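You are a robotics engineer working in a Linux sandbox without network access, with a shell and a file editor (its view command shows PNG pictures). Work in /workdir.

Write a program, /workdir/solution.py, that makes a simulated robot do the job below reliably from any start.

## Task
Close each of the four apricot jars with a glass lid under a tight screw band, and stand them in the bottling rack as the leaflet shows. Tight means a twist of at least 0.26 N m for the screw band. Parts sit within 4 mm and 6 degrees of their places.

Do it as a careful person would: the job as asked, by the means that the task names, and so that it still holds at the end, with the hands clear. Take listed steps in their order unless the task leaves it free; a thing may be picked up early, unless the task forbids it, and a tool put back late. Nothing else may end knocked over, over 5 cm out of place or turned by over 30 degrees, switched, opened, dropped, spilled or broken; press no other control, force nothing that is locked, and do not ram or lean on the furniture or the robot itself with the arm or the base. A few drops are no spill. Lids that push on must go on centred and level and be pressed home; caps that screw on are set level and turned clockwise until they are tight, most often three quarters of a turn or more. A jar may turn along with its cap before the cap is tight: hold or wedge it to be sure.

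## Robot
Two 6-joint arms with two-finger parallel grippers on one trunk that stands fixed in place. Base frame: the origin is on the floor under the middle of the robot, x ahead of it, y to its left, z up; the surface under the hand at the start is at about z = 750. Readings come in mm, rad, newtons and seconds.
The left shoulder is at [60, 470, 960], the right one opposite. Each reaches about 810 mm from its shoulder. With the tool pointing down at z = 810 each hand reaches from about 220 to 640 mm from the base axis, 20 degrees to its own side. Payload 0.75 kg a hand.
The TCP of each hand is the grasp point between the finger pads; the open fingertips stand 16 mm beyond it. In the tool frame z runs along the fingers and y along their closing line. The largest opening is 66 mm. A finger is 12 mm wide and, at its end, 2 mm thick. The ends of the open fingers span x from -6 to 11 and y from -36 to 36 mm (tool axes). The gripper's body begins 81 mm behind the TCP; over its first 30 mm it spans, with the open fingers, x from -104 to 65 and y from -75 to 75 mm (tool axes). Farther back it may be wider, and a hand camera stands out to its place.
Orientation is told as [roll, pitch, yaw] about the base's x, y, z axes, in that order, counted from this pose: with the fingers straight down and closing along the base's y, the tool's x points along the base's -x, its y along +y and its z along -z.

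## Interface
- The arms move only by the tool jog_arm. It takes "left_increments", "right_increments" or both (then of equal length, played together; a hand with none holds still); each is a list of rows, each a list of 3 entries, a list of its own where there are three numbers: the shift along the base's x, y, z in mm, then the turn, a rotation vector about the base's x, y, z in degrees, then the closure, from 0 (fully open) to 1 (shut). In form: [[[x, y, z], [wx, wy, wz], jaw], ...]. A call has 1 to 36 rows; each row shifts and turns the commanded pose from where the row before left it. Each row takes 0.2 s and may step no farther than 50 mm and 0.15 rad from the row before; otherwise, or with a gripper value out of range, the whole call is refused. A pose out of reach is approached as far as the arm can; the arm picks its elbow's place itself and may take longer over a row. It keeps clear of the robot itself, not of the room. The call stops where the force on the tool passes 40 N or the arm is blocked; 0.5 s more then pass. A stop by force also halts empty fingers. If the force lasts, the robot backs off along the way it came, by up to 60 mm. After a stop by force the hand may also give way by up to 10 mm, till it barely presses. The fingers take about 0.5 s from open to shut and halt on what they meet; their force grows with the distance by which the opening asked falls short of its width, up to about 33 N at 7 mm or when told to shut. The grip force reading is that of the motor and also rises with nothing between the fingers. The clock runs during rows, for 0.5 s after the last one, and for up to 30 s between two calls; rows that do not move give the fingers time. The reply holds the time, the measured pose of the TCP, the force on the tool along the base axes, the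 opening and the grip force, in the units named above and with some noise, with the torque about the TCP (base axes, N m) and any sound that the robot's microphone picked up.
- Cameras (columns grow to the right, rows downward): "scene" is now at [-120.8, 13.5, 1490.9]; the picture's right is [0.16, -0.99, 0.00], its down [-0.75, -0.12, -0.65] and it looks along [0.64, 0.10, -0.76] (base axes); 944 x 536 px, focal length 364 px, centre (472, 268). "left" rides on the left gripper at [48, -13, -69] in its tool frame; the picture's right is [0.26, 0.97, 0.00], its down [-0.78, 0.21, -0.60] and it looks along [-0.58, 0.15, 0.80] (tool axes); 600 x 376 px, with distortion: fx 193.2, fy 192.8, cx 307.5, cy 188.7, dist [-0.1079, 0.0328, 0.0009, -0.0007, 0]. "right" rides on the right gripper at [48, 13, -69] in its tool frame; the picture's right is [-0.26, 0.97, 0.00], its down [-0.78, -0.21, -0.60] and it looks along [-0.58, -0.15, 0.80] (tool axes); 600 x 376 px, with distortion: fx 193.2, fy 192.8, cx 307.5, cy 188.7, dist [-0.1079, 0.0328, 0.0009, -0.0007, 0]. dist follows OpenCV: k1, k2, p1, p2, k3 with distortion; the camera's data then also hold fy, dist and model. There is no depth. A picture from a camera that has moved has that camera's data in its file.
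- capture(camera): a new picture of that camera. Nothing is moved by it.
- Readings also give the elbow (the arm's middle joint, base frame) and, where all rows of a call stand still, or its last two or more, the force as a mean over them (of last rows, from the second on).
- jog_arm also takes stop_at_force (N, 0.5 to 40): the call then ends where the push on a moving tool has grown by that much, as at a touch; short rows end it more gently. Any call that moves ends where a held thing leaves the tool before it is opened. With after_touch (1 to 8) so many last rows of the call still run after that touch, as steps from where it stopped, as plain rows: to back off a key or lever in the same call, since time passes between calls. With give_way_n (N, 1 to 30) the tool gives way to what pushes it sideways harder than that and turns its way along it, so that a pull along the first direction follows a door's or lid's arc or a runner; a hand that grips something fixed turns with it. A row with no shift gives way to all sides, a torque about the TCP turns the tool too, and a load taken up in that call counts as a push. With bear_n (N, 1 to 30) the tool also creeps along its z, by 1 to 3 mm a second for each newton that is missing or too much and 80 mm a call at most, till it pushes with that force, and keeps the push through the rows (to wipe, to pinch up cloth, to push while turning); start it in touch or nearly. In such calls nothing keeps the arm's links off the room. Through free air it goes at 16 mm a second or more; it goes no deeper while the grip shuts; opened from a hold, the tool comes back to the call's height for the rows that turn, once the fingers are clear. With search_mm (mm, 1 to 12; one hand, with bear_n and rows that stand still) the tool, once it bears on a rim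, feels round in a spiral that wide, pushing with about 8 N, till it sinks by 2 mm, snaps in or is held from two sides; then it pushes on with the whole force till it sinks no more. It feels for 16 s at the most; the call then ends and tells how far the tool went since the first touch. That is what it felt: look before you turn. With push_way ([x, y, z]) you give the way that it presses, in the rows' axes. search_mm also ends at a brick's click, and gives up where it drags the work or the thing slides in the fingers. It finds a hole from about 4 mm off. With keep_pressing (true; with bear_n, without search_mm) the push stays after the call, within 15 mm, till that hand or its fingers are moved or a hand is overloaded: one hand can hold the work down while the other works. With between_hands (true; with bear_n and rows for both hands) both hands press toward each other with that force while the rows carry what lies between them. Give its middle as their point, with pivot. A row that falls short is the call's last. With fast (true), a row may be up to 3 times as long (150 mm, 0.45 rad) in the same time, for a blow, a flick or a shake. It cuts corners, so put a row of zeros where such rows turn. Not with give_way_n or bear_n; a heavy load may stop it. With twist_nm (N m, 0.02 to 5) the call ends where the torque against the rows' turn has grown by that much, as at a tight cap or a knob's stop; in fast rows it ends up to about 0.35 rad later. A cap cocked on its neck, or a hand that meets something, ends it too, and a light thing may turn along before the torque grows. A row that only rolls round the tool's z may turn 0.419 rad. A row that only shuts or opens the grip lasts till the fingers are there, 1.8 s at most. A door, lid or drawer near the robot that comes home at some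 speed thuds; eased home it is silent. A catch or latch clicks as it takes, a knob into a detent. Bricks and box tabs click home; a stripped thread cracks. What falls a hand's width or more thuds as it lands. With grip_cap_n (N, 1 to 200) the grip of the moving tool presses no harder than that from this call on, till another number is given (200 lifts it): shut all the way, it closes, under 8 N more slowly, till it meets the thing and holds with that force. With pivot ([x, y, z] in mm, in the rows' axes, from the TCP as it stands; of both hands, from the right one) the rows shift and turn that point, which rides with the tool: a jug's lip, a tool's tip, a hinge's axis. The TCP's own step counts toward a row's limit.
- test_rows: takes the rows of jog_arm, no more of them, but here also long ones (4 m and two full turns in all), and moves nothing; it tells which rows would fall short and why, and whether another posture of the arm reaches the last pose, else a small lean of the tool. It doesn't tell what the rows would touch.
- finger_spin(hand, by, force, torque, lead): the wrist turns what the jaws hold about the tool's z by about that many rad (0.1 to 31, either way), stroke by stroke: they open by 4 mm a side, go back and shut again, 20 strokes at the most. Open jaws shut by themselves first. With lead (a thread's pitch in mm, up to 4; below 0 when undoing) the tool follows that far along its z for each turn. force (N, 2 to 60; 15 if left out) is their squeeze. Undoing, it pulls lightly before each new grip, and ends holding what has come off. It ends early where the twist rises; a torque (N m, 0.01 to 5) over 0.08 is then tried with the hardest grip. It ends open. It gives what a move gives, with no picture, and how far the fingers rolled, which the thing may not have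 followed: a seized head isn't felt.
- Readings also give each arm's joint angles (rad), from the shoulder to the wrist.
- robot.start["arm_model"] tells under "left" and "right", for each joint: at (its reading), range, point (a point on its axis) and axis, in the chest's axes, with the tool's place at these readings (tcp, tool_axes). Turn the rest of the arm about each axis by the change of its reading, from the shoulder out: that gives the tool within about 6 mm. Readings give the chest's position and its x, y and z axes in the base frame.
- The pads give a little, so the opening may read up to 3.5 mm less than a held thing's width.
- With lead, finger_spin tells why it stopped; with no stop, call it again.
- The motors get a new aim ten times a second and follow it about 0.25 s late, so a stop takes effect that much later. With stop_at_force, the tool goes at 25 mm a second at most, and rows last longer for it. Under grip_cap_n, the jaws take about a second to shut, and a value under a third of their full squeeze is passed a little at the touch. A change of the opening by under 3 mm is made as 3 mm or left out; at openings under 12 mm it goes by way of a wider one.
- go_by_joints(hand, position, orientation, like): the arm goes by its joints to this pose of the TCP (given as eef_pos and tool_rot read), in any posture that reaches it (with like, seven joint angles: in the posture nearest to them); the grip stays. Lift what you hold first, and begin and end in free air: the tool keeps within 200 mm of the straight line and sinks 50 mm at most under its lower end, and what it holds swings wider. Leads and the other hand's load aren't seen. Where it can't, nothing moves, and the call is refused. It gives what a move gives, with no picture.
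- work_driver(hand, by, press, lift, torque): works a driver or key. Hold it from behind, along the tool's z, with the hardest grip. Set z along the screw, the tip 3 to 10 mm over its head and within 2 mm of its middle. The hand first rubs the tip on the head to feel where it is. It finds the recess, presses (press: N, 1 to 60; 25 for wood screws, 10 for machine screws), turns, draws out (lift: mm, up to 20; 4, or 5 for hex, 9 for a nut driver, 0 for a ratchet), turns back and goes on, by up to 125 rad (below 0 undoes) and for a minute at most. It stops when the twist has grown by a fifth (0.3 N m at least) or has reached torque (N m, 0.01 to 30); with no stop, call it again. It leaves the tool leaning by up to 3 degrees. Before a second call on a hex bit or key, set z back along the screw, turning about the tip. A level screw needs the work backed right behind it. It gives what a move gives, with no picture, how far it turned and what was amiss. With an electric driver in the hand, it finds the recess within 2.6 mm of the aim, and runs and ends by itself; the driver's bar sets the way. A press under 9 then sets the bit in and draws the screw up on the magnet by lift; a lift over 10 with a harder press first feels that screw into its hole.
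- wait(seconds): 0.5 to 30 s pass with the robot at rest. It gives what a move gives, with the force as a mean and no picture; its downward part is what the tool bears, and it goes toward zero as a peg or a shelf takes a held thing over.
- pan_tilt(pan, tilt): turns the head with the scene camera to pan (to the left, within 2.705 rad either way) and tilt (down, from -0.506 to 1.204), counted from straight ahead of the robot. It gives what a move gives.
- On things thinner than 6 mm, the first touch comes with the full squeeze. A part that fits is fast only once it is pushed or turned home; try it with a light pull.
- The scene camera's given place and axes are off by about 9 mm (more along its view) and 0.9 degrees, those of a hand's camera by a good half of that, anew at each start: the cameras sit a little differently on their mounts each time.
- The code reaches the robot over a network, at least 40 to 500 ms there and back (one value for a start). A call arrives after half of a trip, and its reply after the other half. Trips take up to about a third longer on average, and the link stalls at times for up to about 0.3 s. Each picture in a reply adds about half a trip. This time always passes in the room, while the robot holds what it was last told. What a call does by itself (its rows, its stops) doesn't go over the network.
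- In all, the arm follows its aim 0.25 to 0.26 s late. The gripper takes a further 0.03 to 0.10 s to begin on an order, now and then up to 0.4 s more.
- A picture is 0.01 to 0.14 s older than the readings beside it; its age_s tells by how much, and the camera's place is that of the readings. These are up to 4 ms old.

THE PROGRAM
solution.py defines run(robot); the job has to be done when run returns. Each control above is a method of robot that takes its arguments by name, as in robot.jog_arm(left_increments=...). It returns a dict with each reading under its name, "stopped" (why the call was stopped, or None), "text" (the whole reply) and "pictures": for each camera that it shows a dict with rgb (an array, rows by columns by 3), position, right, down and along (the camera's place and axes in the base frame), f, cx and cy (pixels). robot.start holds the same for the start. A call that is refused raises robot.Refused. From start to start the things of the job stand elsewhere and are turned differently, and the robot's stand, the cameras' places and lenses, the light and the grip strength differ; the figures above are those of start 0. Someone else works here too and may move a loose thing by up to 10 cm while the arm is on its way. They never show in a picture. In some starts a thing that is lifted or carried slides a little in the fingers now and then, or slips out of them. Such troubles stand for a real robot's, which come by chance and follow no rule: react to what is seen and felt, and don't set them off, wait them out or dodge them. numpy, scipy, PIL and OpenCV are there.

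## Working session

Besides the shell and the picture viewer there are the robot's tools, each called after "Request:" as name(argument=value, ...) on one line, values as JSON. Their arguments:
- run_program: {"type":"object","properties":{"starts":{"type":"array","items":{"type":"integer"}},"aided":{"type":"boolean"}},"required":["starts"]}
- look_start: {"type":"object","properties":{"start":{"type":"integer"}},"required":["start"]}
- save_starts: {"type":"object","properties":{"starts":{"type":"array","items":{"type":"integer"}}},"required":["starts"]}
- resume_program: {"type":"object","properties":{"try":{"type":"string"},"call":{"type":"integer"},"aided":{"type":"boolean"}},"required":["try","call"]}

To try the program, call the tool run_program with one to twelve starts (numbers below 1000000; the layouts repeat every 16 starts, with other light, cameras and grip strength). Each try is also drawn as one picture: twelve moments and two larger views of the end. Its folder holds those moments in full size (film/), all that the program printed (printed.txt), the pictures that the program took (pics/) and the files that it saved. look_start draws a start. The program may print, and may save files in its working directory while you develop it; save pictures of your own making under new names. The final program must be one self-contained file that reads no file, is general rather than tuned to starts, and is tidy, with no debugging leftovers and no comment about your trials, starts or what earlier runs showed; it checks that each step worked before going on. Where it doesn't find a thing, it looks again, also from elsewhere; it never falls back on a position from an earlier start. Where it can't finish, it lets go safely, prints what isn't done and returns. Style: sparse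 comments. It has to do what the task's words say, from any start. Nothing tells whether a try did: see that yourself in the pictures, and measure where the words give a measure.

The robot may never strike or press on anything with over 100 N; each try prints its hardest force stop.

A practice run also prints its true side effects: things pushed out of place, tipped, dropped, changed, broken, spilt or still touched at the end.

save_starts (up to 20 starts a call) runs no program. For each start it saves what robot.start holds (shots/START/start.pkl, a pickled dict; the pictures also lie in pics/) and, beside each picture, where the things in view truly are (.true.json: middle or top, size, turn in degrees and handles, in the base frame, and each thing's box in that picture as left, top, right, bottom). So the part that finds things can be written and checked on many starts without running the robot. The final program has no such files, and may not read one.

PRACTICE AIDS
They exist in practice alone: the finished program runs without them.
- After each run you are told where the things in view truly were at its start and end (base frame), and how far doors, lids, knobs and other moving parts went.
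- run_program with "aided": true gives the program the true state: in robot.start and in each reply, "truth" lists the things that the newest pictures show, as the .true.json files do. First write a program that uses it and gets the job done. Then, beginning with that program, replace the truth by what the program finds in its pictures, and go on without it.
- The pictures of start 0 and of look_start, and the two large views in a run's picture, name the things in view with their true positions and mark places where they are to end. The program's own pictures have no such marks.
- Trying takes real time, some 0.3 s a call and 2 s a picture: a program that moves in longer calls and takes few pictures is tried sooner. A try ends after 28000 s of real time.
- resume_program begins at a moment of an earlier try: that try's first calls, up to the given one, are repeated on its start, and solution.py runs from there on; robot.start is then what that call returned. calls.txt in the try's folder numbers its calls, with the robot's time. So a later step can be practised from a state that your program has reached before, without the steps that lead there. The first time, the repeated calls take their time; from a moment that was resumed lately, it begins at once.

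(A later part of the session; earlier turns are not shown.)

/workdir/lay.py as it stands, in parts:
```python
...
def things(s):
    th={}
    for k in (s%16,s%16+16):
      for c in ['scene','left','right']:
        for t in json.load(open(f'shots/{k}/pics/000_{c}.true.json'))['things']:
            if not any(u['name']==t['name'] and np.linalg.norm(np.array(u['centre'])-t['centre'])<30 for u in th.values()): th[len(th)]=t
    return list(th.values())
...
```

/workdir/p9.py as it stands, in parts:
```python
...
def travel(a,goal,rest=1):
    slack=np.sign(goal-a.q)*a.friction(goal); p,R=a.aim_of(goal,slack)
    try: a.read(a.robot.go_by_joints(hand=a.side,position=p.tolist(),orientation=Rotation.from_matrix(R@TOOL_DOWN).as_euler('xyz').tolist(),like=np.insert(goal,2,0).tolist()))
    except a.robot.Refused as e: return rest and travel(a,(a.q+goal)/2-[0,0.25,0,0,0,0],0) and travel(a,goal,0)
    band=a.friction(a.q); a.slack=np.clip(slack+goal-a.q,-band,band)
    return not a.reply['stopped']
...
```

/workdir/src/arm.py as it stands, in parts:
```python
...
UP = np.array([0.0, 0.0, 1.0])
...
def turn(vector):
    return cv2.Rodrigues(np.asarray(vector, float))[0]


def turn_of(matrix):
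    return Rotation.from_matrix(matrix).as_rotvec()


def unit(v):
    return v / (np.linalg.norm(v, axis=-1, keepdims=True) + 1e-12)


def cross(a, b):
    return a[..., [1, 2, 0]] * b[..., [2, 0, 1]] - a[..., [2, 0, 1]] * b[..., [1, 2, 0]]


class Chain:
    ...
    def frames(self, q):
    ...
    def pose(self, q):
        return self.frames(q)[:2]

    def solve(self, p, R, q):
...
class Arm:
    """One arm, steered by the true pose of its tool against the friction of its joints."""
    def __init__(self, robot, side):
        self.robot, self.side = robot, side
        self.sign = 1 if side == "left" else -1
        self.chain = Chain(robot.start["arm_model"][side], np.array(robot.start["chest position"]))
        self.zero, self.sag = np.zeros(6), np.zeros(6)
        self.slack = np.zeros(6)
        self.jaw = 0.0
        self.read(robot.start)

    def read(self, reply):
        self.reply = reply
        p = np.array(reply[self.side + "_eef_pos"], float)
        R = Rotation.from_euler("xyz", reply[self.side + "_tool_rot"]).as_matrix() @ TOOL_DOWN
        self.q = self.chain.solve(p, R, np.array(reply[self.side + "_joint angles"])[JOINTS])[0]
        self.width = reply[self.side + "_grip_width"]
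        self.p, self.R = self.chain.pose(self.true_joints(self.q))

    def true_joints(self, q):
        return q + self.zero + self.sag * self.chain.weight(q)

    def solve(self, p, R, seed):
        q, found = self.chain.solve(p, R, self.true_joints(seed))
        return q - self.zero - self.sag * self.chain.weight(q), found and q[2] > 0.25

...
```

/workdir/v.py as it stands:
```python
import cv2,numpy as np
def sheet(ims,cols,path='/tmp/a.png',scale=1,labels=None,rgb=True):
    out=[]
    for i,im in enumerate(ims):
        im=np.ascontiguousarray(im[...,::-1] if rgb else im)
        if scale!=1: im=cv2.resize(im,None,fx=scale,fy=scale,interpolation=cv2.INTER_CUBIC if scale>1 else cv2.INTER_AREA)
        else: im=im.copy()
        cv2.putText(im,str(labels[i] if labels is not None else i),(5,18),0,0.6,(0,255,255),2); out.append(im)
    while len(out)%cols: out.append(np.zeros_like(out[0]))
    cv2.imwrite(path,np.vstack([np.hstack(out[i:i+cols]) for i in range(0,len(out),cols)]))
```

```bash
cd /workdir; cat > src/vision.py <<'EOF'


LEVER = 200.0


def twisted(p, R, twist):
    """A pose shifted by twist[:3] and turned in place by twist[3:] / LEVER."""
    return p + twist[:3], turn(twist[3:] / LEVER) @ R


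def twist_between(p0, R0, p1, R1):
    return np.r_[p1 - p0, LEVER * turn_of(R1 @ R0.T)]


def ramp(x, low, high):
    return np.clip((x - low) / (high - low), 0, 1)


TONES = {
    "board": lambda light, red, yellow: ramp(red + yellow, 0.33, -0.02),
    "metal": lambda light, red, yellow: ramp(0.4 * red + yellow, 0.01, -0.11),
    "rim": lambda light, red, yellow: 3 * light,
    "dark": lambda light, red, yellow: ramp(np.exp(light), 0.8, 0.1),
    "warm": lambda light, red, yellow: ramp(yellow, 0.1, 0.55),
    "green": lambda light, red, yellow: ramp(red, 0.02, -0.22),
    "lid": lambda light, red, yellow: ramp(np.exp(light), 1.0, 0.45) * 0.7 + ramp(yellow, 0.16, -0.06) * 0.5,
    "any": lambda light, red, yellow: np.dstack([1.5 * light, 4 * red, 2.5 * yellow]),
}


class View:
    """A picture with its camera. Colours are log ratios, counted from the colour of the board."""

    def __init__(self, picture):
        self.rgb = np.asarray(picture["rgb"])
        self.p = np.array(picture["position"], float)
        self.R = Rotation.from_matrix(np.array([picture["right"], picture["down"], picture["along"]]).T).as_matrix()
        self.focal = np.array([picture["f"], picture.get("fy", picture["f"])])
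        self.middle = np.array([picture["cx"], picture["cy"]])
        self.lens = picture.get("dist", [0] * 5)
        r, g, b = cv2.split(np.log(cv2.GaussianBlur(self.rgb.astype(np.float32), (0, 0), 0.7) + 4))
        self.raw = np.dstack([g, r - g, g - b])
        self.clear = np.ones(g.shape, np.uint8)
        self.balance(np.array([5, 0.04, 0.12]))

    def balance(self, white):
        self.white, self.tones = white, {}

    def tone(self, name):
        if name not in self.tones:
            self.tones[name] = TONES[name](*cv2.split(self.raw - np.float32(self.white))).astype(np.float32)
        return self.tones[name]

    def pixels(self, points):
        local = (points - self.p) @ self.R
        xy = local[..., :2] / np.maximum(local[..., 2:], 1e-3)
        xy = xy * np.minimum(1, 4 / (np.linalg.norm(xy, axis=-1, keepdims=True) + 1e-9))
        x, y, rr = xy[..., 0], xy[..., 1], (xy ** 2).sum(-1)
        k1, k2, p1, p2, k3 = self.lens
        gain = 1 + rr * (k1 + rr * (k2 + rr * k3))
        return self.middle + self.focal * np.stack([x * gain + 2 * p1 * x * y + p2 * (rr + 2 * x * x),
                                                    y * gain + 2 * p2 * x * y + p1 * (rr + 2 * y * y)], -1)

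    def at(self, image, pixels):
        grid = np.clip(pixels, -9, 9999).astype(np.float32)
        return cv2.remap(image, grid if grid.ndim == 3 else grid[None], None, cv2.INTER_LINEAR)

    def edges(self, outline, tone, reach):
        """For outline points (point, tangent, outward): pixels to the edge, its strength, and pixels per mm."""
        points, along, outward = outline.transpose(1, 0, 2)
        spot = self.pixels(points)
        slope = np.stack([self.pixels(points + 0.1 * e) - spot for e in np.eye(3)], -1) * 10
        tangent = unit(np.einsum("nij,nj->ni", slope, along))
        normal = tangent[:, ::-1] * [1, -1]
        gain = np.einsum("ni,nij->nj", normal, slope)
        side = np.where((gain * outward).sum(1) < 0, -1, 1)[:, None]
        normal, gain = normal * side, gain * side
        steps = np.arange(-int(2 * reach) - 4, int(2 * reach) + 5) / 2
        line = spot[:, None] + steps[:, None] * normal[:, None]
        profile = sum(self.at(self.tone(tone), line + s * tangent[:, None]) for s in (-1.5, 0, 1.5)) / 3
        inner, centre, outer = profile[:, :-6], profile[:, 3:-3], profile[:, 6:]
        if tone == "any":
            strength = np.linalg.norm(inner - outer, axis=2)
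        elif tone == "rim":
            strength = 2 * centre - inner - outer - 0.5 * np.abs(inner - outer)
        else:
            strength = inner - outer
        steps, rows = steps[3:-3], np.arange(len(spot))
        usable = self.at(self.clear, line)
        usable = (usable[:, :-6] & usable[:, 6:]) > 0
        merit = np.minimum(strength, 0.4 + 0.2 * strength) * np.exp(-0.5 * (steps / reach) ** 2) * usable
        best = merit[:, 1:-1].argmax(1) + 1
        for _ in range(2):
            best = np.clip(best + np.sign(strength[rows, best + 1] - strength[rows, best - 1]).astype(int)
                           * (np.maximum(strength[rows, best + 1], strength[rows, best - 1]) > strength[rows, best]),
                           1, len(steps) - 2)
        before, peak, after = (strength[rows, best + k] for k in (-1, 0, 1))
        offset = steps[best] + 0.25 * np.clip((after - before) / (2 * peak - before - after + 1e-6), -1, 1)
        seen = usable[:, len(steps) // 2]
        found = ramp(peak, 0.08, 0.3) * seen * usable[rows, best] * (peak >= np.maximum(before, after))
        return offset, found, gain, seen


def circle(radius, height, count=32, middle=(0, 0)):
    angle = (np.arange(count) + 0.5) * 2 * np.pi / count
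    out = np.stack([np.cos(angle), np.sin(angle), 0 * angle], 1)
    return np.stack([radius * out + [*middle, height], cross(UP, out), out], 1)


def stroke(a, b, outward, count):
    a, b = np.asarray(a, float), np.asarray(b, float)
    points = a + (np.arange(count)[:, None] + 0.5) / count * (b - a)
    return np.stack(np.broadcast_arrays(points, unit(b - a), np.asarray(outward, float)), 1)


def slab(half_x, half_y, bottom, top, eye, spacing):
    """The outline of a flat box as seen from eye."""
    parts = []
    for out, half, length in (([1, 0, 0], half_x, half_y), ([-1, 0, 0], half_x, half_y),
                              ([0, 1, 0], half_y, half_x), ([0, -1, 0], half_y, half_x)):
        out = np.array(out, float)
        middle, along = half * out + UP * (bottom if eye @ out > half else top), cross(UP, out) * length
        parts.append(stroke(middle - along, middle + along, out, int(2 * length / spacing)))
    return np.vstack(parts)


def contour(profile, eye, count=36):
    """The outline of a convex round body with this (radius, height) profile, as seen from eye."""
    profile = np.array([(0, profile[0][1]), *profile, (0, profile[-1][1])], float)
    normals = unit(np.diff(profile, axis=0)[:, ::-1] * [1, -1])
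    out = circle(1, 0, count)[:, 2]
    facing = [nr * (out @ eye - r) + nh * (eye[2] - h) > 0 for (r, h), (nr, nh) in zip(profile, normals)]
    parts = []
    for i in range(1, len(normals)):
        (r, h), (nr, nh) = profile[i], normals[i]
        ring = circle(r, h, count)
        ring[:, 2] = ring[:, 0] - UP * profile[:, 1].mean()
        parts.append(ring[facing[i - 1] != facing[i]])
        grazing = (r - nh * (eye[2] - h) / nr) / (np.hypot(*eye[:2]) + 1e-9) if nr > 0.01 else 2
        for side in (-1, 1) if abs(grazing) < 1 else ():
            angle = np.arctan2(eye[1], eye[0]) + side * np.arccos(grazing)
            way, (r1, h1) = np.array([np.cos(angle), np.sin(angle), 0]), profile[i + 1]
            parts.append(stroke(r * way + h * UP, r1 * way + h1 * UP, nr * way + nh * UP, int((h1 - h) / 6) + 1))
    return np.vstack(parts)


def board_shape(eye):
    return [("board", slab(150, 370, -12, 0, eye, 8))]


def rack_shape(eye):
    return [("metal", slab(88, 88, 0, 4, eye, 8)),
            ("rim", np.vstack([circle(CUP_RIM[0], CUP_RIM[1], 28, (x, y)) for x in (-45, 45) for y in (-45, 45)]))]


CUP_RIM = [32.7, 35]


def match(view, shape, p, R, reach):
    """Edges near a body's outline: their offsets, weights, pixels per twist of the body, and which are in view."""
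    found = []
    for tone, outline in shape((view.p - p) @ R):
        if len(outline):
            outline = outline @ R.T
            lever = outline[:, 0].copy()
            outline[:, 0] += p
            offset, weight, gain, seen = view.edges(outline, tone, reach)
            found.append((offset, weight, np.hstack([gain, cross(lever, gain) / LEVER]), seen))
    return [np.concatenate(part) for part in zip(*found)]


def align(view, shape, p, R, expected, stiffness, reaches):
    """Moves a body till its outline lies on the picture's edges; stiffness ties it to the expected pose."""
    for reach in reaches:
        offset, weight, gain, seen = match(view, shape, p, R, reach)
        pull, step = twist_between(p, R, *expected), np.zeros(6)
        for scale in (reach / 2, reach / 3, reach / 4):
            w = weight / (1 + ((offset - gain @ step) / scale) ** 2) / max(1, scale) ** 2
            firmness = (gain.T * w) @ gain + stiffness
            step = np.linalg.solve(firmness, (gain.T * w) @ offset + stiffness @ pull)
        p, R = twisted(p, R, step)
    hits = (weight * np.exp(-0.5 * (offset - gain @ step) ** 2)).sum()
    return p, R, hits, seen.sum(), firmness
EOF
cat > lib.py <<'EOF'
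import pickle,sys,glob,time,json
from v import sheet
for f in ('arm','vision','calib','parts'):
    try: src=open(f'/workdir/src/{f}.py').read()
    except FileNotFoundError: continue
    exec(compile(src,f'src/{f}.py','exec'))
np.set_printoptions(suppress=True,precision=2,linewidth=220)
def overlay(view,items,k=1,gamma=0.7):
    im=cv2.resize((255*(view.rgb/255.)**gamma).astype(np.uint8),None,fx=k,fy=k,interpolation=cv2.INTER_CUBIC)
    for shape,p,R in items:
        for tone,o in shape((view.p-p)@R):
            if len(o):
              for u in view.pixels(o[:,0]@R.T+p):
                if 0<=u[0]<view.rgb.shape[1] and 0<=u[1]<view.rgb.shape[0]: cv2.circle(im,(int((u[0]+.5)*k),int((u[1]+.5)*k)),1 if k>1 else 0,(0,255,0) if tone not in('rim','any') else (255,0,255),-1)
    return im
class Rb:
    def __init__(s,start): s.start=start
def tr(truth,n): return [t for t in truth if t['name'].split()[-1]==n]
EOF
```

```text
(no output)
```

```bash
cd /workdir; cat > src/calib.py <<'EOF'


LEVEL = np.eye(3)
FLAT = [0, 1, 5]
CHANCE = np.random.default_rng(0)


def carried(lever):
    """Turns a twist about one point into the same twist about a point this far from it."""
    matrix = np.eye(6)
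    matrix[:3, 3:] = cross(np.eye(3), lever).T / LEVER
    return matrix


def spring(shift, degrees):
    return np.diag(1 / np.r_[np.ones(3) * shift, np.ones(3) * np.radians(degrees) * LEVER] ** 2)


class Fixture:
    def __init__(self, shape, p, R):
        self.shape, self.p, self.R = shape, np.asarray(p, float), R


def sight(view, fixtures, shift, degrees, reaches, tries=1):
    """Corrects the pose of a view's camera by the outlines of known things. Gives the share of them found."""
    outlines = []
    for thing in fixtures:
        for tone, outline in thing.shape((view.p - thing.p) @ thing.R):
            outline = outline @ thing.R.T
            outline[:, 0] += thing.p - view.p
            spot = view.pixels(outline[:, 0] + view.p)
            outlines.append((tone, outline[(np.abs(spot - view.middle) < view.middle + 60).all(1)]))
    if sum(len(outline) for _, outline in outlines) < 10:
        return 0
    stiffness, best = spring(shift, degrees), None
    for attempt in range(tries):
        start = twisted(view.p, LEVEL, CHANCE.normal(size=6) / np.sqrt(np.diag(stiffness)) * (attempt > 0))
        p, R, hits, seen, _ = align(view, lambda eye: outlines, *start, (view.p, LEVEL), stiffness, reaches)
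        moved = twist_between(view.p, LEVEL, p, R)
        merit = hits - 0.5 * moved @ stiffness @ moved
        if best is None or merit > best[0]:
            best = merit, p, R, hits / (seen + 5)
    _, p, R, share = best
    view.p, view.R = view.p - (p - view.p) @ R, R.T @ view.R
    return share


TRIM_SPREAD = np.r_[[7.0] * 6, 0.01, 0.6, 1.5, 4, 4, 0.01, [6.0] * 3, [2.0] * 3]


def adjust(arms, views, fixtures):
    """One least-squares step for the arms' trims, the fixtures' places and the views' camera poses."""
    first = 18 * len(arms) + 3 * len(fixtures)
    size = first + 6 * len(views)
    terms = []

    def term(columns, matrix, wanted, weight, scale, whole=False):
        terms.append((np.concatenate(columns), matrix, wanted, weight, scale, whole))

    for i, arm in enumerate(arms):
        term([18 * i + np.arange(18)], np.diag(1 / TRIM_SPREAD), -arm.trim / TRIM_SPREAD, 1, 99)
        if arm.tips is not None:
            term([18 * i + 12 + np.arange(3)], np.eye(3) / 0.4, (arm.tips - arm.trim[12:15]) / 0.4, 1, 99)
    for k, view in enumerate(views):
        own, i = first + 6 * k + np.arange(6), arms.index(view.arm)
        p, R, sway = view.arm.camera(view.q)
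        term([own, 18 * i + np.arange(18)], np.hstack([np.eye(6), -sway]) / 0.6,
             twist_between(view.p, view.R, p, R) / 0.6, 1, 5, True)
        for j, thing in enumerate(fixtures):
            offset, weight, gain, _ = match(view, thing.shape, thing.p, thing.R, 2.5)
            term([own, 18 * len(arms) + 3 * j + np.arange(3)],
                 np.hstack([-gain @ carried(thing.p - view.p), gain[:, FLAT]]), offset, weight, 0.8)
    step = np.zeros(size)
    for attempt in range(8):
        firmness, push = 1e-4 * np.eye(size), np.zeros(size)
        for columns, matrix, wanted, weight, scale, whole in terms:
            miss = (wanted - matrix @ step[columns]) ** 2
            w = weight / (1 + (miss.sum() if whole else miss) / scale ** 2)
            firmness[np.ix_(columns, columns)] += (matrix.T * w) @ matrix
            push[columns] += (matrix.T * w) @ wanted
        step = np.linalg.solve(firmness, push)
    for i, arm in enumerate(arms):
        arm.trim = arm.trim + step[18 * i:18 * i + 18]
    for j, thing in enumerate(fixtures):
        twist = np.zeros(6)
        twist[FLAT] = step[18 * len(arms) + 3 * j:][:3]
        thing.p, thing.R = twisted(thing.p, thing.R, twist)
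    for k, view in enumerate(views):
        view.p, view.R = twisted(view.p, view.R, step[first + 6 * k:][:6])


def calibrate(arms, views, fixtures):
    """Finds each arm's joint offsets and camera mount from views of the board and the rack."""
    for shift, degrees, reaches, tries in ((12, 3, (24, 16, 12, 8, 6, 4, 3, 2.5), 10), (4, 1, (10, 8, 6, 4, 3, 2.5), 4),
                                           (1.5, 0.4, (5, 4, 3, 2.5), 1), (1, 0.3, (3, 2.5), 1)):
        shares = []
        for view in views:
            view.p, view.R, _ = view.arm.camera(view.q)
            shares.append(sight(view, fixtures, shift, degrees, reaches, tries))
        for _ in range(3):
            adjust(arms, views, fixtures)
    return shares
EOF
python3 - <<'EOF'
s=open('/workdir/src/arm.py').read()
s=s.replace('''        self.zero, self.sag = np.zeros(6), np.zeros(6)
''','''        self.trim, self.tips = np.zeros(18), None
''')
s=s.replace('''        self.read(robot.start)

''','''        self.read(robot.start)
        view = View(robot.start["pictures"][side])
        self.mount = (view.p - self.p) @ self.R, self.R.T @ view.R

''',1)
s=s.replace('''        return q + self.zero + self.sag * self.chain.weight(q)
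''','''        return q + (self.trim[:6] + self.trim[6:12] * self.chain.weight(q)) / LEVER

    def camera(self, q):
        """The true pose of the hand's camera at these joint readings, and its twist for each trim."""
        p, R, points, axes = self.chain.frames(self.true_joints(q))
        place, axes_in_tool = twisted(*self.mount, self.trim[12:])
        eye = p + R @ place
        joints = np.vstack([cross(axes, eye - points).T / LEVER, axes.T])
        return eye, R @ axes_in_tool, np.hstack([joints, joints * self.chain.weight(q), np.kron(np.eye(2), R)])

    def view_of(self, picture):
        view = View(picture)
        R = view.R @ self.mount[1].T
        view.arm, view.q = self, self.chain.solve(view.p - R @ self.mount[0], R, self.q)[0]
        view.p, view.R, _ = self.camera(view.q)
        return view
''')
s=s.replace("return q - self.zero - self.sag * self.chain.weight(q), found","return 2 * q - self.true_joints(q), found")
open('/workdir/src/arm.py','w').write(s)
EOF
cat > tcal.py <<'EOF'
from lib import *
def load(run,seed=0):
    D=pickle.load(open(run+'/cal.pkl','rb')); rb=Rb(dict(D['start'],pictures=D['first']))
    arms=[Arm(rb,'left'),Arm(rb,'right')]; views=[]; rng=np.random.default_rng(seed)
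    B=np.array(tr(D['start']['truth'],'board')[0]['centre'])+[0,0,6.]; e=np.r_[rng.normal(0,10,2),0]; Rz=turn(UP*rng.normal(0,0.012))
    fx=[Fixture(board_shape,B+e,Rz),Fixture(rack_shape,B+e+[-15,0,0]+np.r_[rng.normal(0,1.5,2),0],Rz)]
    for a in arms:
        vs=[]
        for v in D['views']:
            if v['side']==a.side: a.q=v['q']; vs.append(a.view_of(v['pic']))
        g=np.random.default_rng(0).uniform(-1,1,(1500,3))*[130,350,0]+B
        for v in vs: v.bright=v.raw[...,0]-np.percentile(v.raw[:130,:,0],75)
        a.plain=np.percentile([v.bright for v in vs],80,axis=0)
        clear=cv2.erode((a.plain>-0.85).astype(np.uint8),np.ones((7,7),np.uint8))
        ws=[]
        for v in vs:
            v.clear=clear; u=v.pixels(g); ok=v.at(clear,u)[0]>0; f=v.at(v.raw,u)[0][ok]; v.w=np.median(f,0) if len(f)>50 else np.array([5,.04,.12]); ws.append(v.w)
        for v in vs: v.balance(np.r_[v.w[0],np.median(ws,0)[1:]])
        views+=vs
    return D,arms,views,fx,B
if __name__=='__main__':
  for s in sys.argv[1:]:
    D,arms,views,fx,B=load(f'runs/017_start{s}'); t=time.time()
    sh=calibrate(arms,views,fx)
    print(s,'t%.1f'%(time.time()-t),'board err',fx[0].p-B,np.degrees(turn_of(fx[0].R))[2].round(2),'rack',(fx[1].p-fx[0].p)@fx[0].R,np.degrees(turn_of(fx[1].R@fx[0].R.T))[2].round(2))
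    for a in arms:
        print('  ',a.trim.round(1)); vs=[v for v in views if v.arm is a]
        E=np.array([twist_between(v.p,v.R,*a.camera(v.q)[:2]) for v in vs]); print('     miss',np.linalg.norm(E,axis=1).round(1),'share',np.round([x for x,v in zip(sh,views) if v.arm is a],1))
    sheet([overlay(v,[(f.shape,f.p,f.R) for f in fx]) for v in views[:12]],3)
    pickle.dump((arms,views,fx,B,D['truth']),open(f'/tmp/cal{s}.pkl','wb'))
EOF
python3 tcal.py 37 36
```

```text
37 t9.1 board err [5.09 3.98 0.  ] 0.18 rack [-15.42  -1.7    0.  ] -0.08
   [ -3.5   1.6   7.4   7.   -1.9  -5.    0.   -0.2  -1.6   4.5  -1.    0.   11.3   3.8 -13.3  -1.9   0.4   0.2]
     miss [1.1 1.  1.7 1.  0.7 1.1 1.  1.9 1.6 1.5 2.9 1.1 0.6 1.3 2.5] share [0.8 0.6 0.5 0.6 0.4 0.4 0.5 0.6 0.6 0.3 0.3 0.1 0.3 0.3 0.5]
   [ 3.1 -1.2  9.1 -4.9 -8.4 -7.2  0.   0.1 -2.1  0.7  0.8  0.   4.   5.4 -7.6  0.4 -0.8 -0.7]
     miss [0.9 0.7 1.6 1.7 1.7 1.7 0.5 1.5 2.7 8.6 2.2 2.5 1.1 1.6 3.1] share [0.7 0.7 0.6 0.7 0.6 0.7 0.7 0.5 0.5 0.4 0.3 0.3 0.3 0.3 0.5]
36 t9.2 board err [ 4.53 -6.67  0.  ] -0.35 rack [-15.85  -0.54   0.  ] -0.06
   [-1.4  2.9  0.6 10.8 -4.4  0.9  0.  -0.2 -0.6  0.1 -1.4  0.   1.8  7.5 -6.1  0.7 -1.2 -0.3]
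     miss [0.7 0.7 1.1 1.1 1.1 0.7 0.9 2.1 1.6 6.5 1.2 1.  1.3 1.  6.4] share [0.7 0.8 0.5 0.7 0.5 0.5 0.5 0.6 0.7 0.4 0.3 0.4 0.4 0.3 0.5]
   [-3.9  2.1  6.8  3.7  2.5 -0.5  0.  -0.2 -1.5 -0.5 -2.8  0.  -2.1 -0.6 -5.9 -2.3 -0.4 -0. ]
     miss [1.4 1.  4.7 1.1 2.9 1.8 1.  2.1 1.3 5.3 8.8 1.2 1.  1.4 1. ] share [0.6 0.6 0.6 0.7 0.6 0.7 0.7 0.6 0.5 0.5 0.3 0.3 0.4 0.4 0.5]
```

View /tmp/a.png

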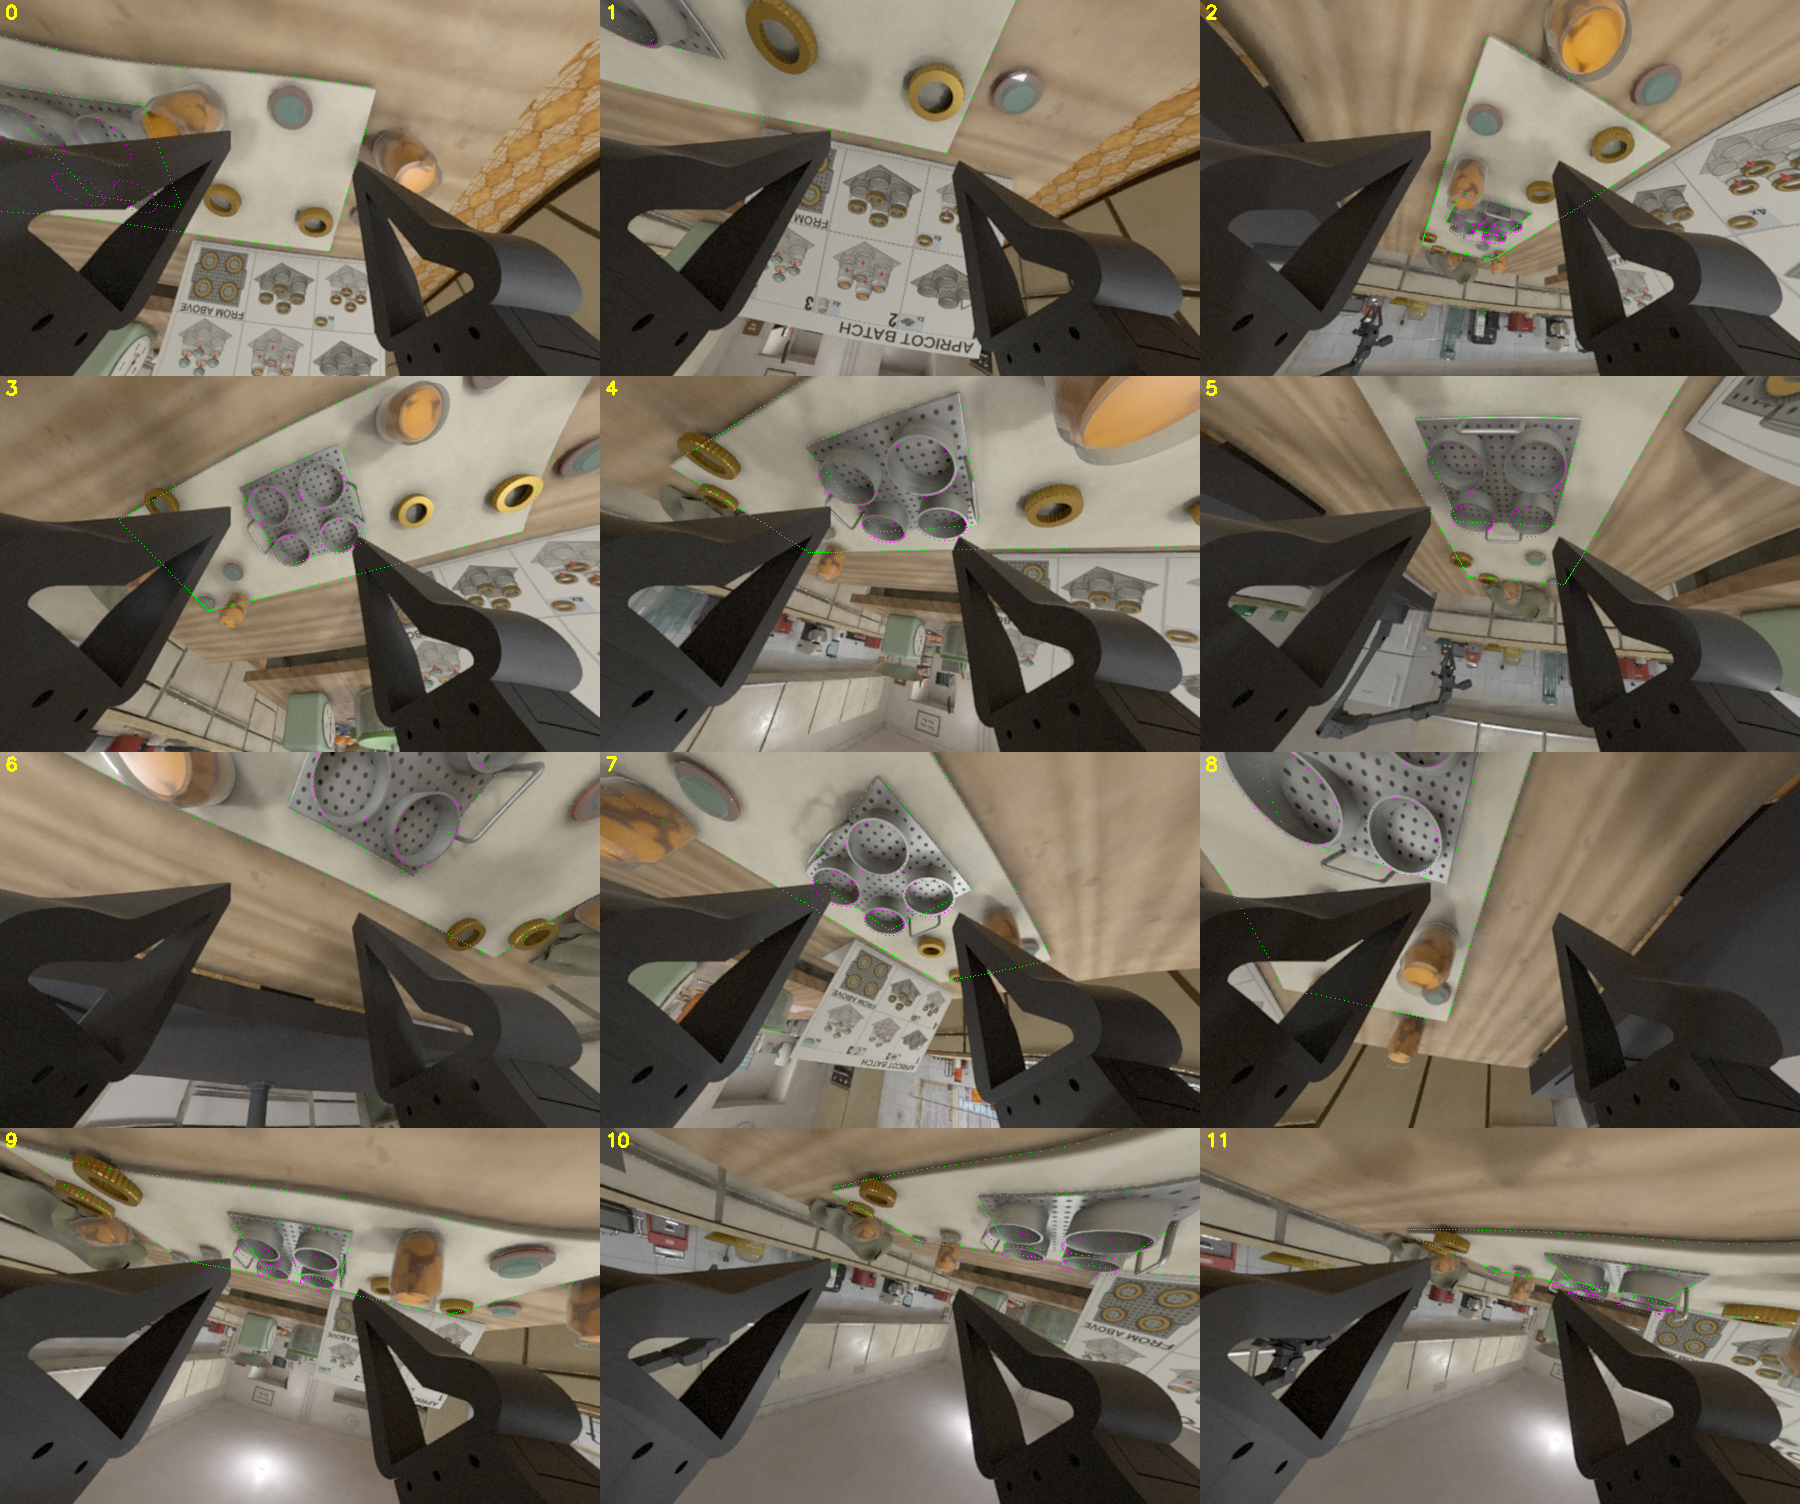

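```bash
cd /workdir; cat > /tmp/z.py <<'EOF'
sys_path=__import__('sys').path.insert(0,'/workdir')
from lib import *
import __main__,lib
for k,v in vars(lib).items(): setattr(__main__,k,v)
arms,views,fx,B,truth=pickle.load(open('/tmp/cal36.pkl','rb'))
ims=[]
for i,x,y in ((9,200,20),(10,330,40),(0,270,50),(5,110,20),(8,130,40),(3,230,60)):
    v=views[i]; o=overlay(v,[(f.shape,f.p,f.R) for f in fx],k=4,gamma=0.8); ims.append(o[4*y:4*y+440,4*x:4*x+600])
    if len(ims)<=3: pass
sheet(ims,3)
EOF
python3 /tmp/z.py
```

```text
(no output)
```

View /tmp/a.png

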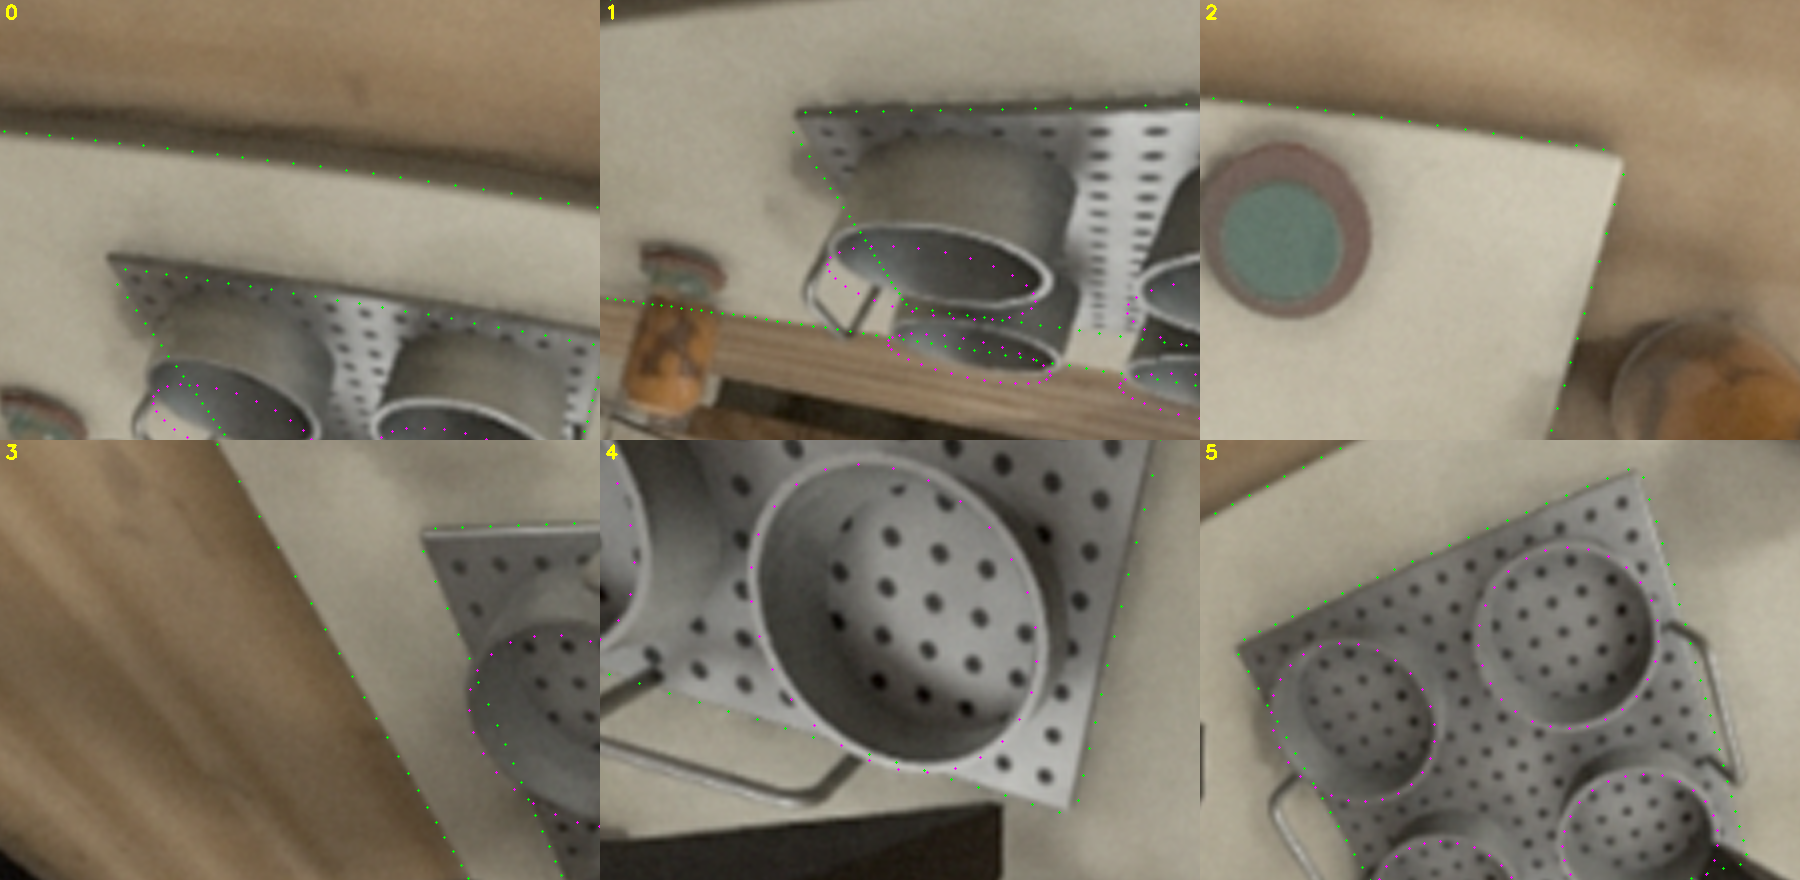

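```bash
cd /workdir; ls; cat src/arm.py
```

```text
base.py
geo.py
kin.py
lay.py
lib.py
mont.py
old
ortho.py
p5.py
p6.py
p7.py
p8.py
p9.py
pics
pnp.py
runs
shots
solution.py
src
start0
tab.py
tcal.py
v.py
import numpy as np
import cv2
from scipy.spatial.transform import Rotation

UP = np.array([0.0, 0.0, 1.0])
TOOL_DOWN = np.diag([-1.0, 1.0, -1.0])
JOINTS = [0, 1, 3, 4, 5, 6]


def turn(vector):
    return cv2.Rodrigues(np.asarray(vector, float))[0]


def turn_of(matrix):
    return Rotation.from_matrix(matrix).as_rotvec()


def unit(v):
    return v / (np.linalg.norm(v, axis=-1, keepdims=True) + 1e-12)


def cross(a, b):
    return a[..., [1, 2, 0]] * b[..., [2, 0, 1]] - a[..., [2, 0, 1]] * b[..., [1, 2, 0]]


class Chain:
    """Kinematics of one arm."""

    def __init__(self, model, chest):
        self.at = np.array(model["at"])[JOINTS]
        self.low, self.high = np.array(model["range"])[JOINTS].T
        self.points = np.array(model["point"])[JOINTS] + chest
        self.axes = unit(np.array(model["axis"])[JOINTS])
        self.tcp = np.array(model["tcp"]) + chest
        self.tool = Rotation.from_matrix(np.array(model["tool_axes"]).T).as_matrix()
        self.shoulder = self.points[1]

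    def frames(self, q):
        R, t = np.eye(3), np.zeros(3)
        points, axes = np.empty((6, 3)), np.empty((6, 3))
        for i, point in enumerate(self.points):
            points[i], axes[i] = R @ point + t, R @ self.axes[i]
            R = R @ turn(self.axes[i] * (q[i] - self.at[i]))
            t = points[i] - R @ point
        return R @ self.tcp + t, R @ self.tool, points, axes

    def pose(self, q):
        return self.frames(q)[:2]

    def solve(self, p, R, q):
        for _ in range(40):
            p1, R1, points, axes = self.frames(q)
            miss = np.r_[p - p1, 200 * turn_of(R @ R1.T)]
            if np.abs(miss).max() < 0.02:
                break
            J = np.vstack([cross(axes, p1 - points).T, 200 * axes.T])
            step = np.linalg.solve(J.T @ J + 4 * np.eye(6), J.T @ miss)
            q = np.clip(q + step * min(1, 0.3 / np.abs(step).max()), self.low + 0.03, self.high - 0.03)
        return q, np.abs(miss).max() < 0.5

    def weight(self, q):
        """Rough gravity torque on each joint, N m."""
        p, R, points, axes = self.frames(q)
        moment = np.zeros((6, 3))
        for last, mass, middle in ((1, 0.8, (points[1] + points[2]) / 2), (2, 1.0, (points[2] + points[4]) / 2),
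                                   (4, 0.9, (points[4] + p) / 2 - 20 * R[:, 2])):
            moment[:last + 1] += mass * cross(middle - points[:last + 1], -UP)
        return 0.00981 * (moment * axes).sum(1)


class Arm:
    """One arm, steered by the true pose of its tool against the friction of its joints."""

    def __init__(self, robot, side):
        self.robot, self.side = robot, side
        self.sign = 1 if side == "left" else -1
        self.chain = Chain(robot.start["arm_model"][side], np.array(robot.start["chest position"]))
        self.trim, self.tips = np.zeros(18), None
        self.slack = np.zeros(6)
        self.jaw = 0.0
        self.read(robot.start)
        view = View(robot.start["pictures"][side])
        self.mount = (view.p - self.p) @ self.R, self.R.T @ view.R

    def read(self, reply):
        self.reply = reply
        p = np.array(reply[self.side + "_eef_pos"], float)
        R = Rotation.from_euler("xyz", reply[self.side + "_tool_rot"]).as_matrix() @ TOOL_DOWN
        self.q = self.chain.solve(p, R, np.array(reply[self.side + "_joint angles"])[JOINTS])[0]
        self.width = reply[self.side + "_grip_width"]
        self.p, self.R = self.chain.pose(self.true_joints(self.q))

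    def true_joints(self, q):
        return q + (self.trim[:6] + self.trim[6:12] * self.chain.weight(q)) / LEVER

    def camera(self, q):
        """The true pose of the hand's camera at these joint readings, and its twist for each trim."""
        p, R, points, axes = self.chain.frames(self.true_joints(q))
        place, axes_in_tool = twisted(*self.mount, self.trim[12:])
        eye = p + R @ place
        joints = np.vstack([cross(axes, eye - points).T / LEVER, axes.T])
        return eye, R @ axes_in_tool, np.hstack([joints, joints * self.chain.weight(q), np.kron(np.eye(2), R)])

    def view_of(self, picture):
        view = View(picture)
        R = view.R @ self.mount[1].T
        view.arm, view.q = self, self.chain.solve(view.p - R @ self.mount[0], R, self.q)[0]
        view.p, view.R, _ = self.camera(view.q)
        return view

    def solve(self, p, R, seed):
        q, found = self.chain.solve(p, R, self.true_joints(seed))
        return 2 * q - self.true_joints(q), found and q[2] > 0.25

    def friction(self, q):
        load = abs(self.chain.weight(q)[1])
        return np.array([2.5, 14.5 + 0.95 * load, 9, 2, 3, 1.5]) / 1000

    def aim_of(self, q, slack):
        return self.chain.pose(q + slack - self.chain.weight(q) * [0, 0.0033, 0.0013, 0, 0.005, 0])

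    def facing(self, p, tilt=0.0, spin=0.0):
        """Tool axes at p: fingers leaning away from the shoulder by tilt, turned about the vertical by spin."""
        away = np.asarray(p)[:2] - self.chain.shoulder[:2]
        heading = np.arctan2(away[1], away[0]) + np.radians(spin)
        return turn(UP * heading) @ turn([0, -np.radians(tilt), 0]) @ TOOL_DOWN

    def jog(self, rows, **options):
        self.read(self.robot.jog_arm(**{self.side + "_increments": rows}, **options))
        return self.reply["stopped"]

    def follow(self, path, rest=0, **options):
        """Plays joint waypoints, taking up each joint's dead band where it turns round."""
        while path:
            q, slack, rows = self.q, self.slack, []
            p, R = self.aim_of(q, slack)
            while path and len(rows) < 30:
                goal = path.pop(0)
                slack = np.where(np.abs(goal - q) > 0.0008, np.sign(goal - q) * self.friction(goal), slack)
                p1, R1 = self.aim_of(goal, slack)
                shift, spin = p1 - p, turn_of(R1 @ R.T)
                n = int(max(np.linalg.norm(shift) / 49, np.linalg.norm(spin) / 0.147)) + 1
                rows += [[(shift / n).tolist(), np.degrees(spin / n).tolist(), self.jaw]] * n
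                q, p, R = goal, p1, R1
            rows += [[[0, 0, 0], [0, 0, 0], self.jaw]] * (0 if path else rest)
            if self.jog(rows, **options):
                self.forget_aim()
                return False
            band = self.friction(self.q)
            self.slack = np.clip(slack + q - self.q, -band, band)
        return True

    def forget_aim(self):
        band = self.friction(self.q)
        self.slack = np.clip(self.chain.weight(self.q) * [0, 0.0033, 0.0013, 0, 0.005, 0], -band, band)

    def line(self, p, R, step=30.0):
        """Joint waypoints of a straight move that slows toward its end."""
        shift, spin = p - self.p, turn_of(R @ self.R.T)
        n = int(max(np.linalg.norm(shift) / step, np.linalg.norm(spin) / 0.12)) + 1
        parts = list(np.arange(1, n) / n) + ([1 - 0.35 / n, 1 - 0.08 / n] if n > 1 else []) + [1]
        q, path = self.q, []
        for s in parts:
            q, found = self.solve(self.p + s * shift, turn(s * spin) @ self.R, q)
            if not found:
                return None
            path.append(q)
        return path

    def move(self, p, R=None, step=30.0, within=None, **options):
        p, R = np.asarray(p, float), self.R if R is None else R
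        for _ in range(1 if within is None else 6):
            path = self.line(p, R, step)
            if path is None or not self.follow(path, **options):
                return False
            miss = p - self.p
            if within is None or (np.hypot(*miss[:2]) < within and abs(miss[2]) < 2.5 * within):
                break
        return True

    def grip(self, opening, **options):
        self.jaw = float(np.clip(1 - opening / 66, 0, 1))
        self.jog([[[0, 0, 0], [0, 0, 0], self.jaw]] * 2, **options)
        return self.width
```

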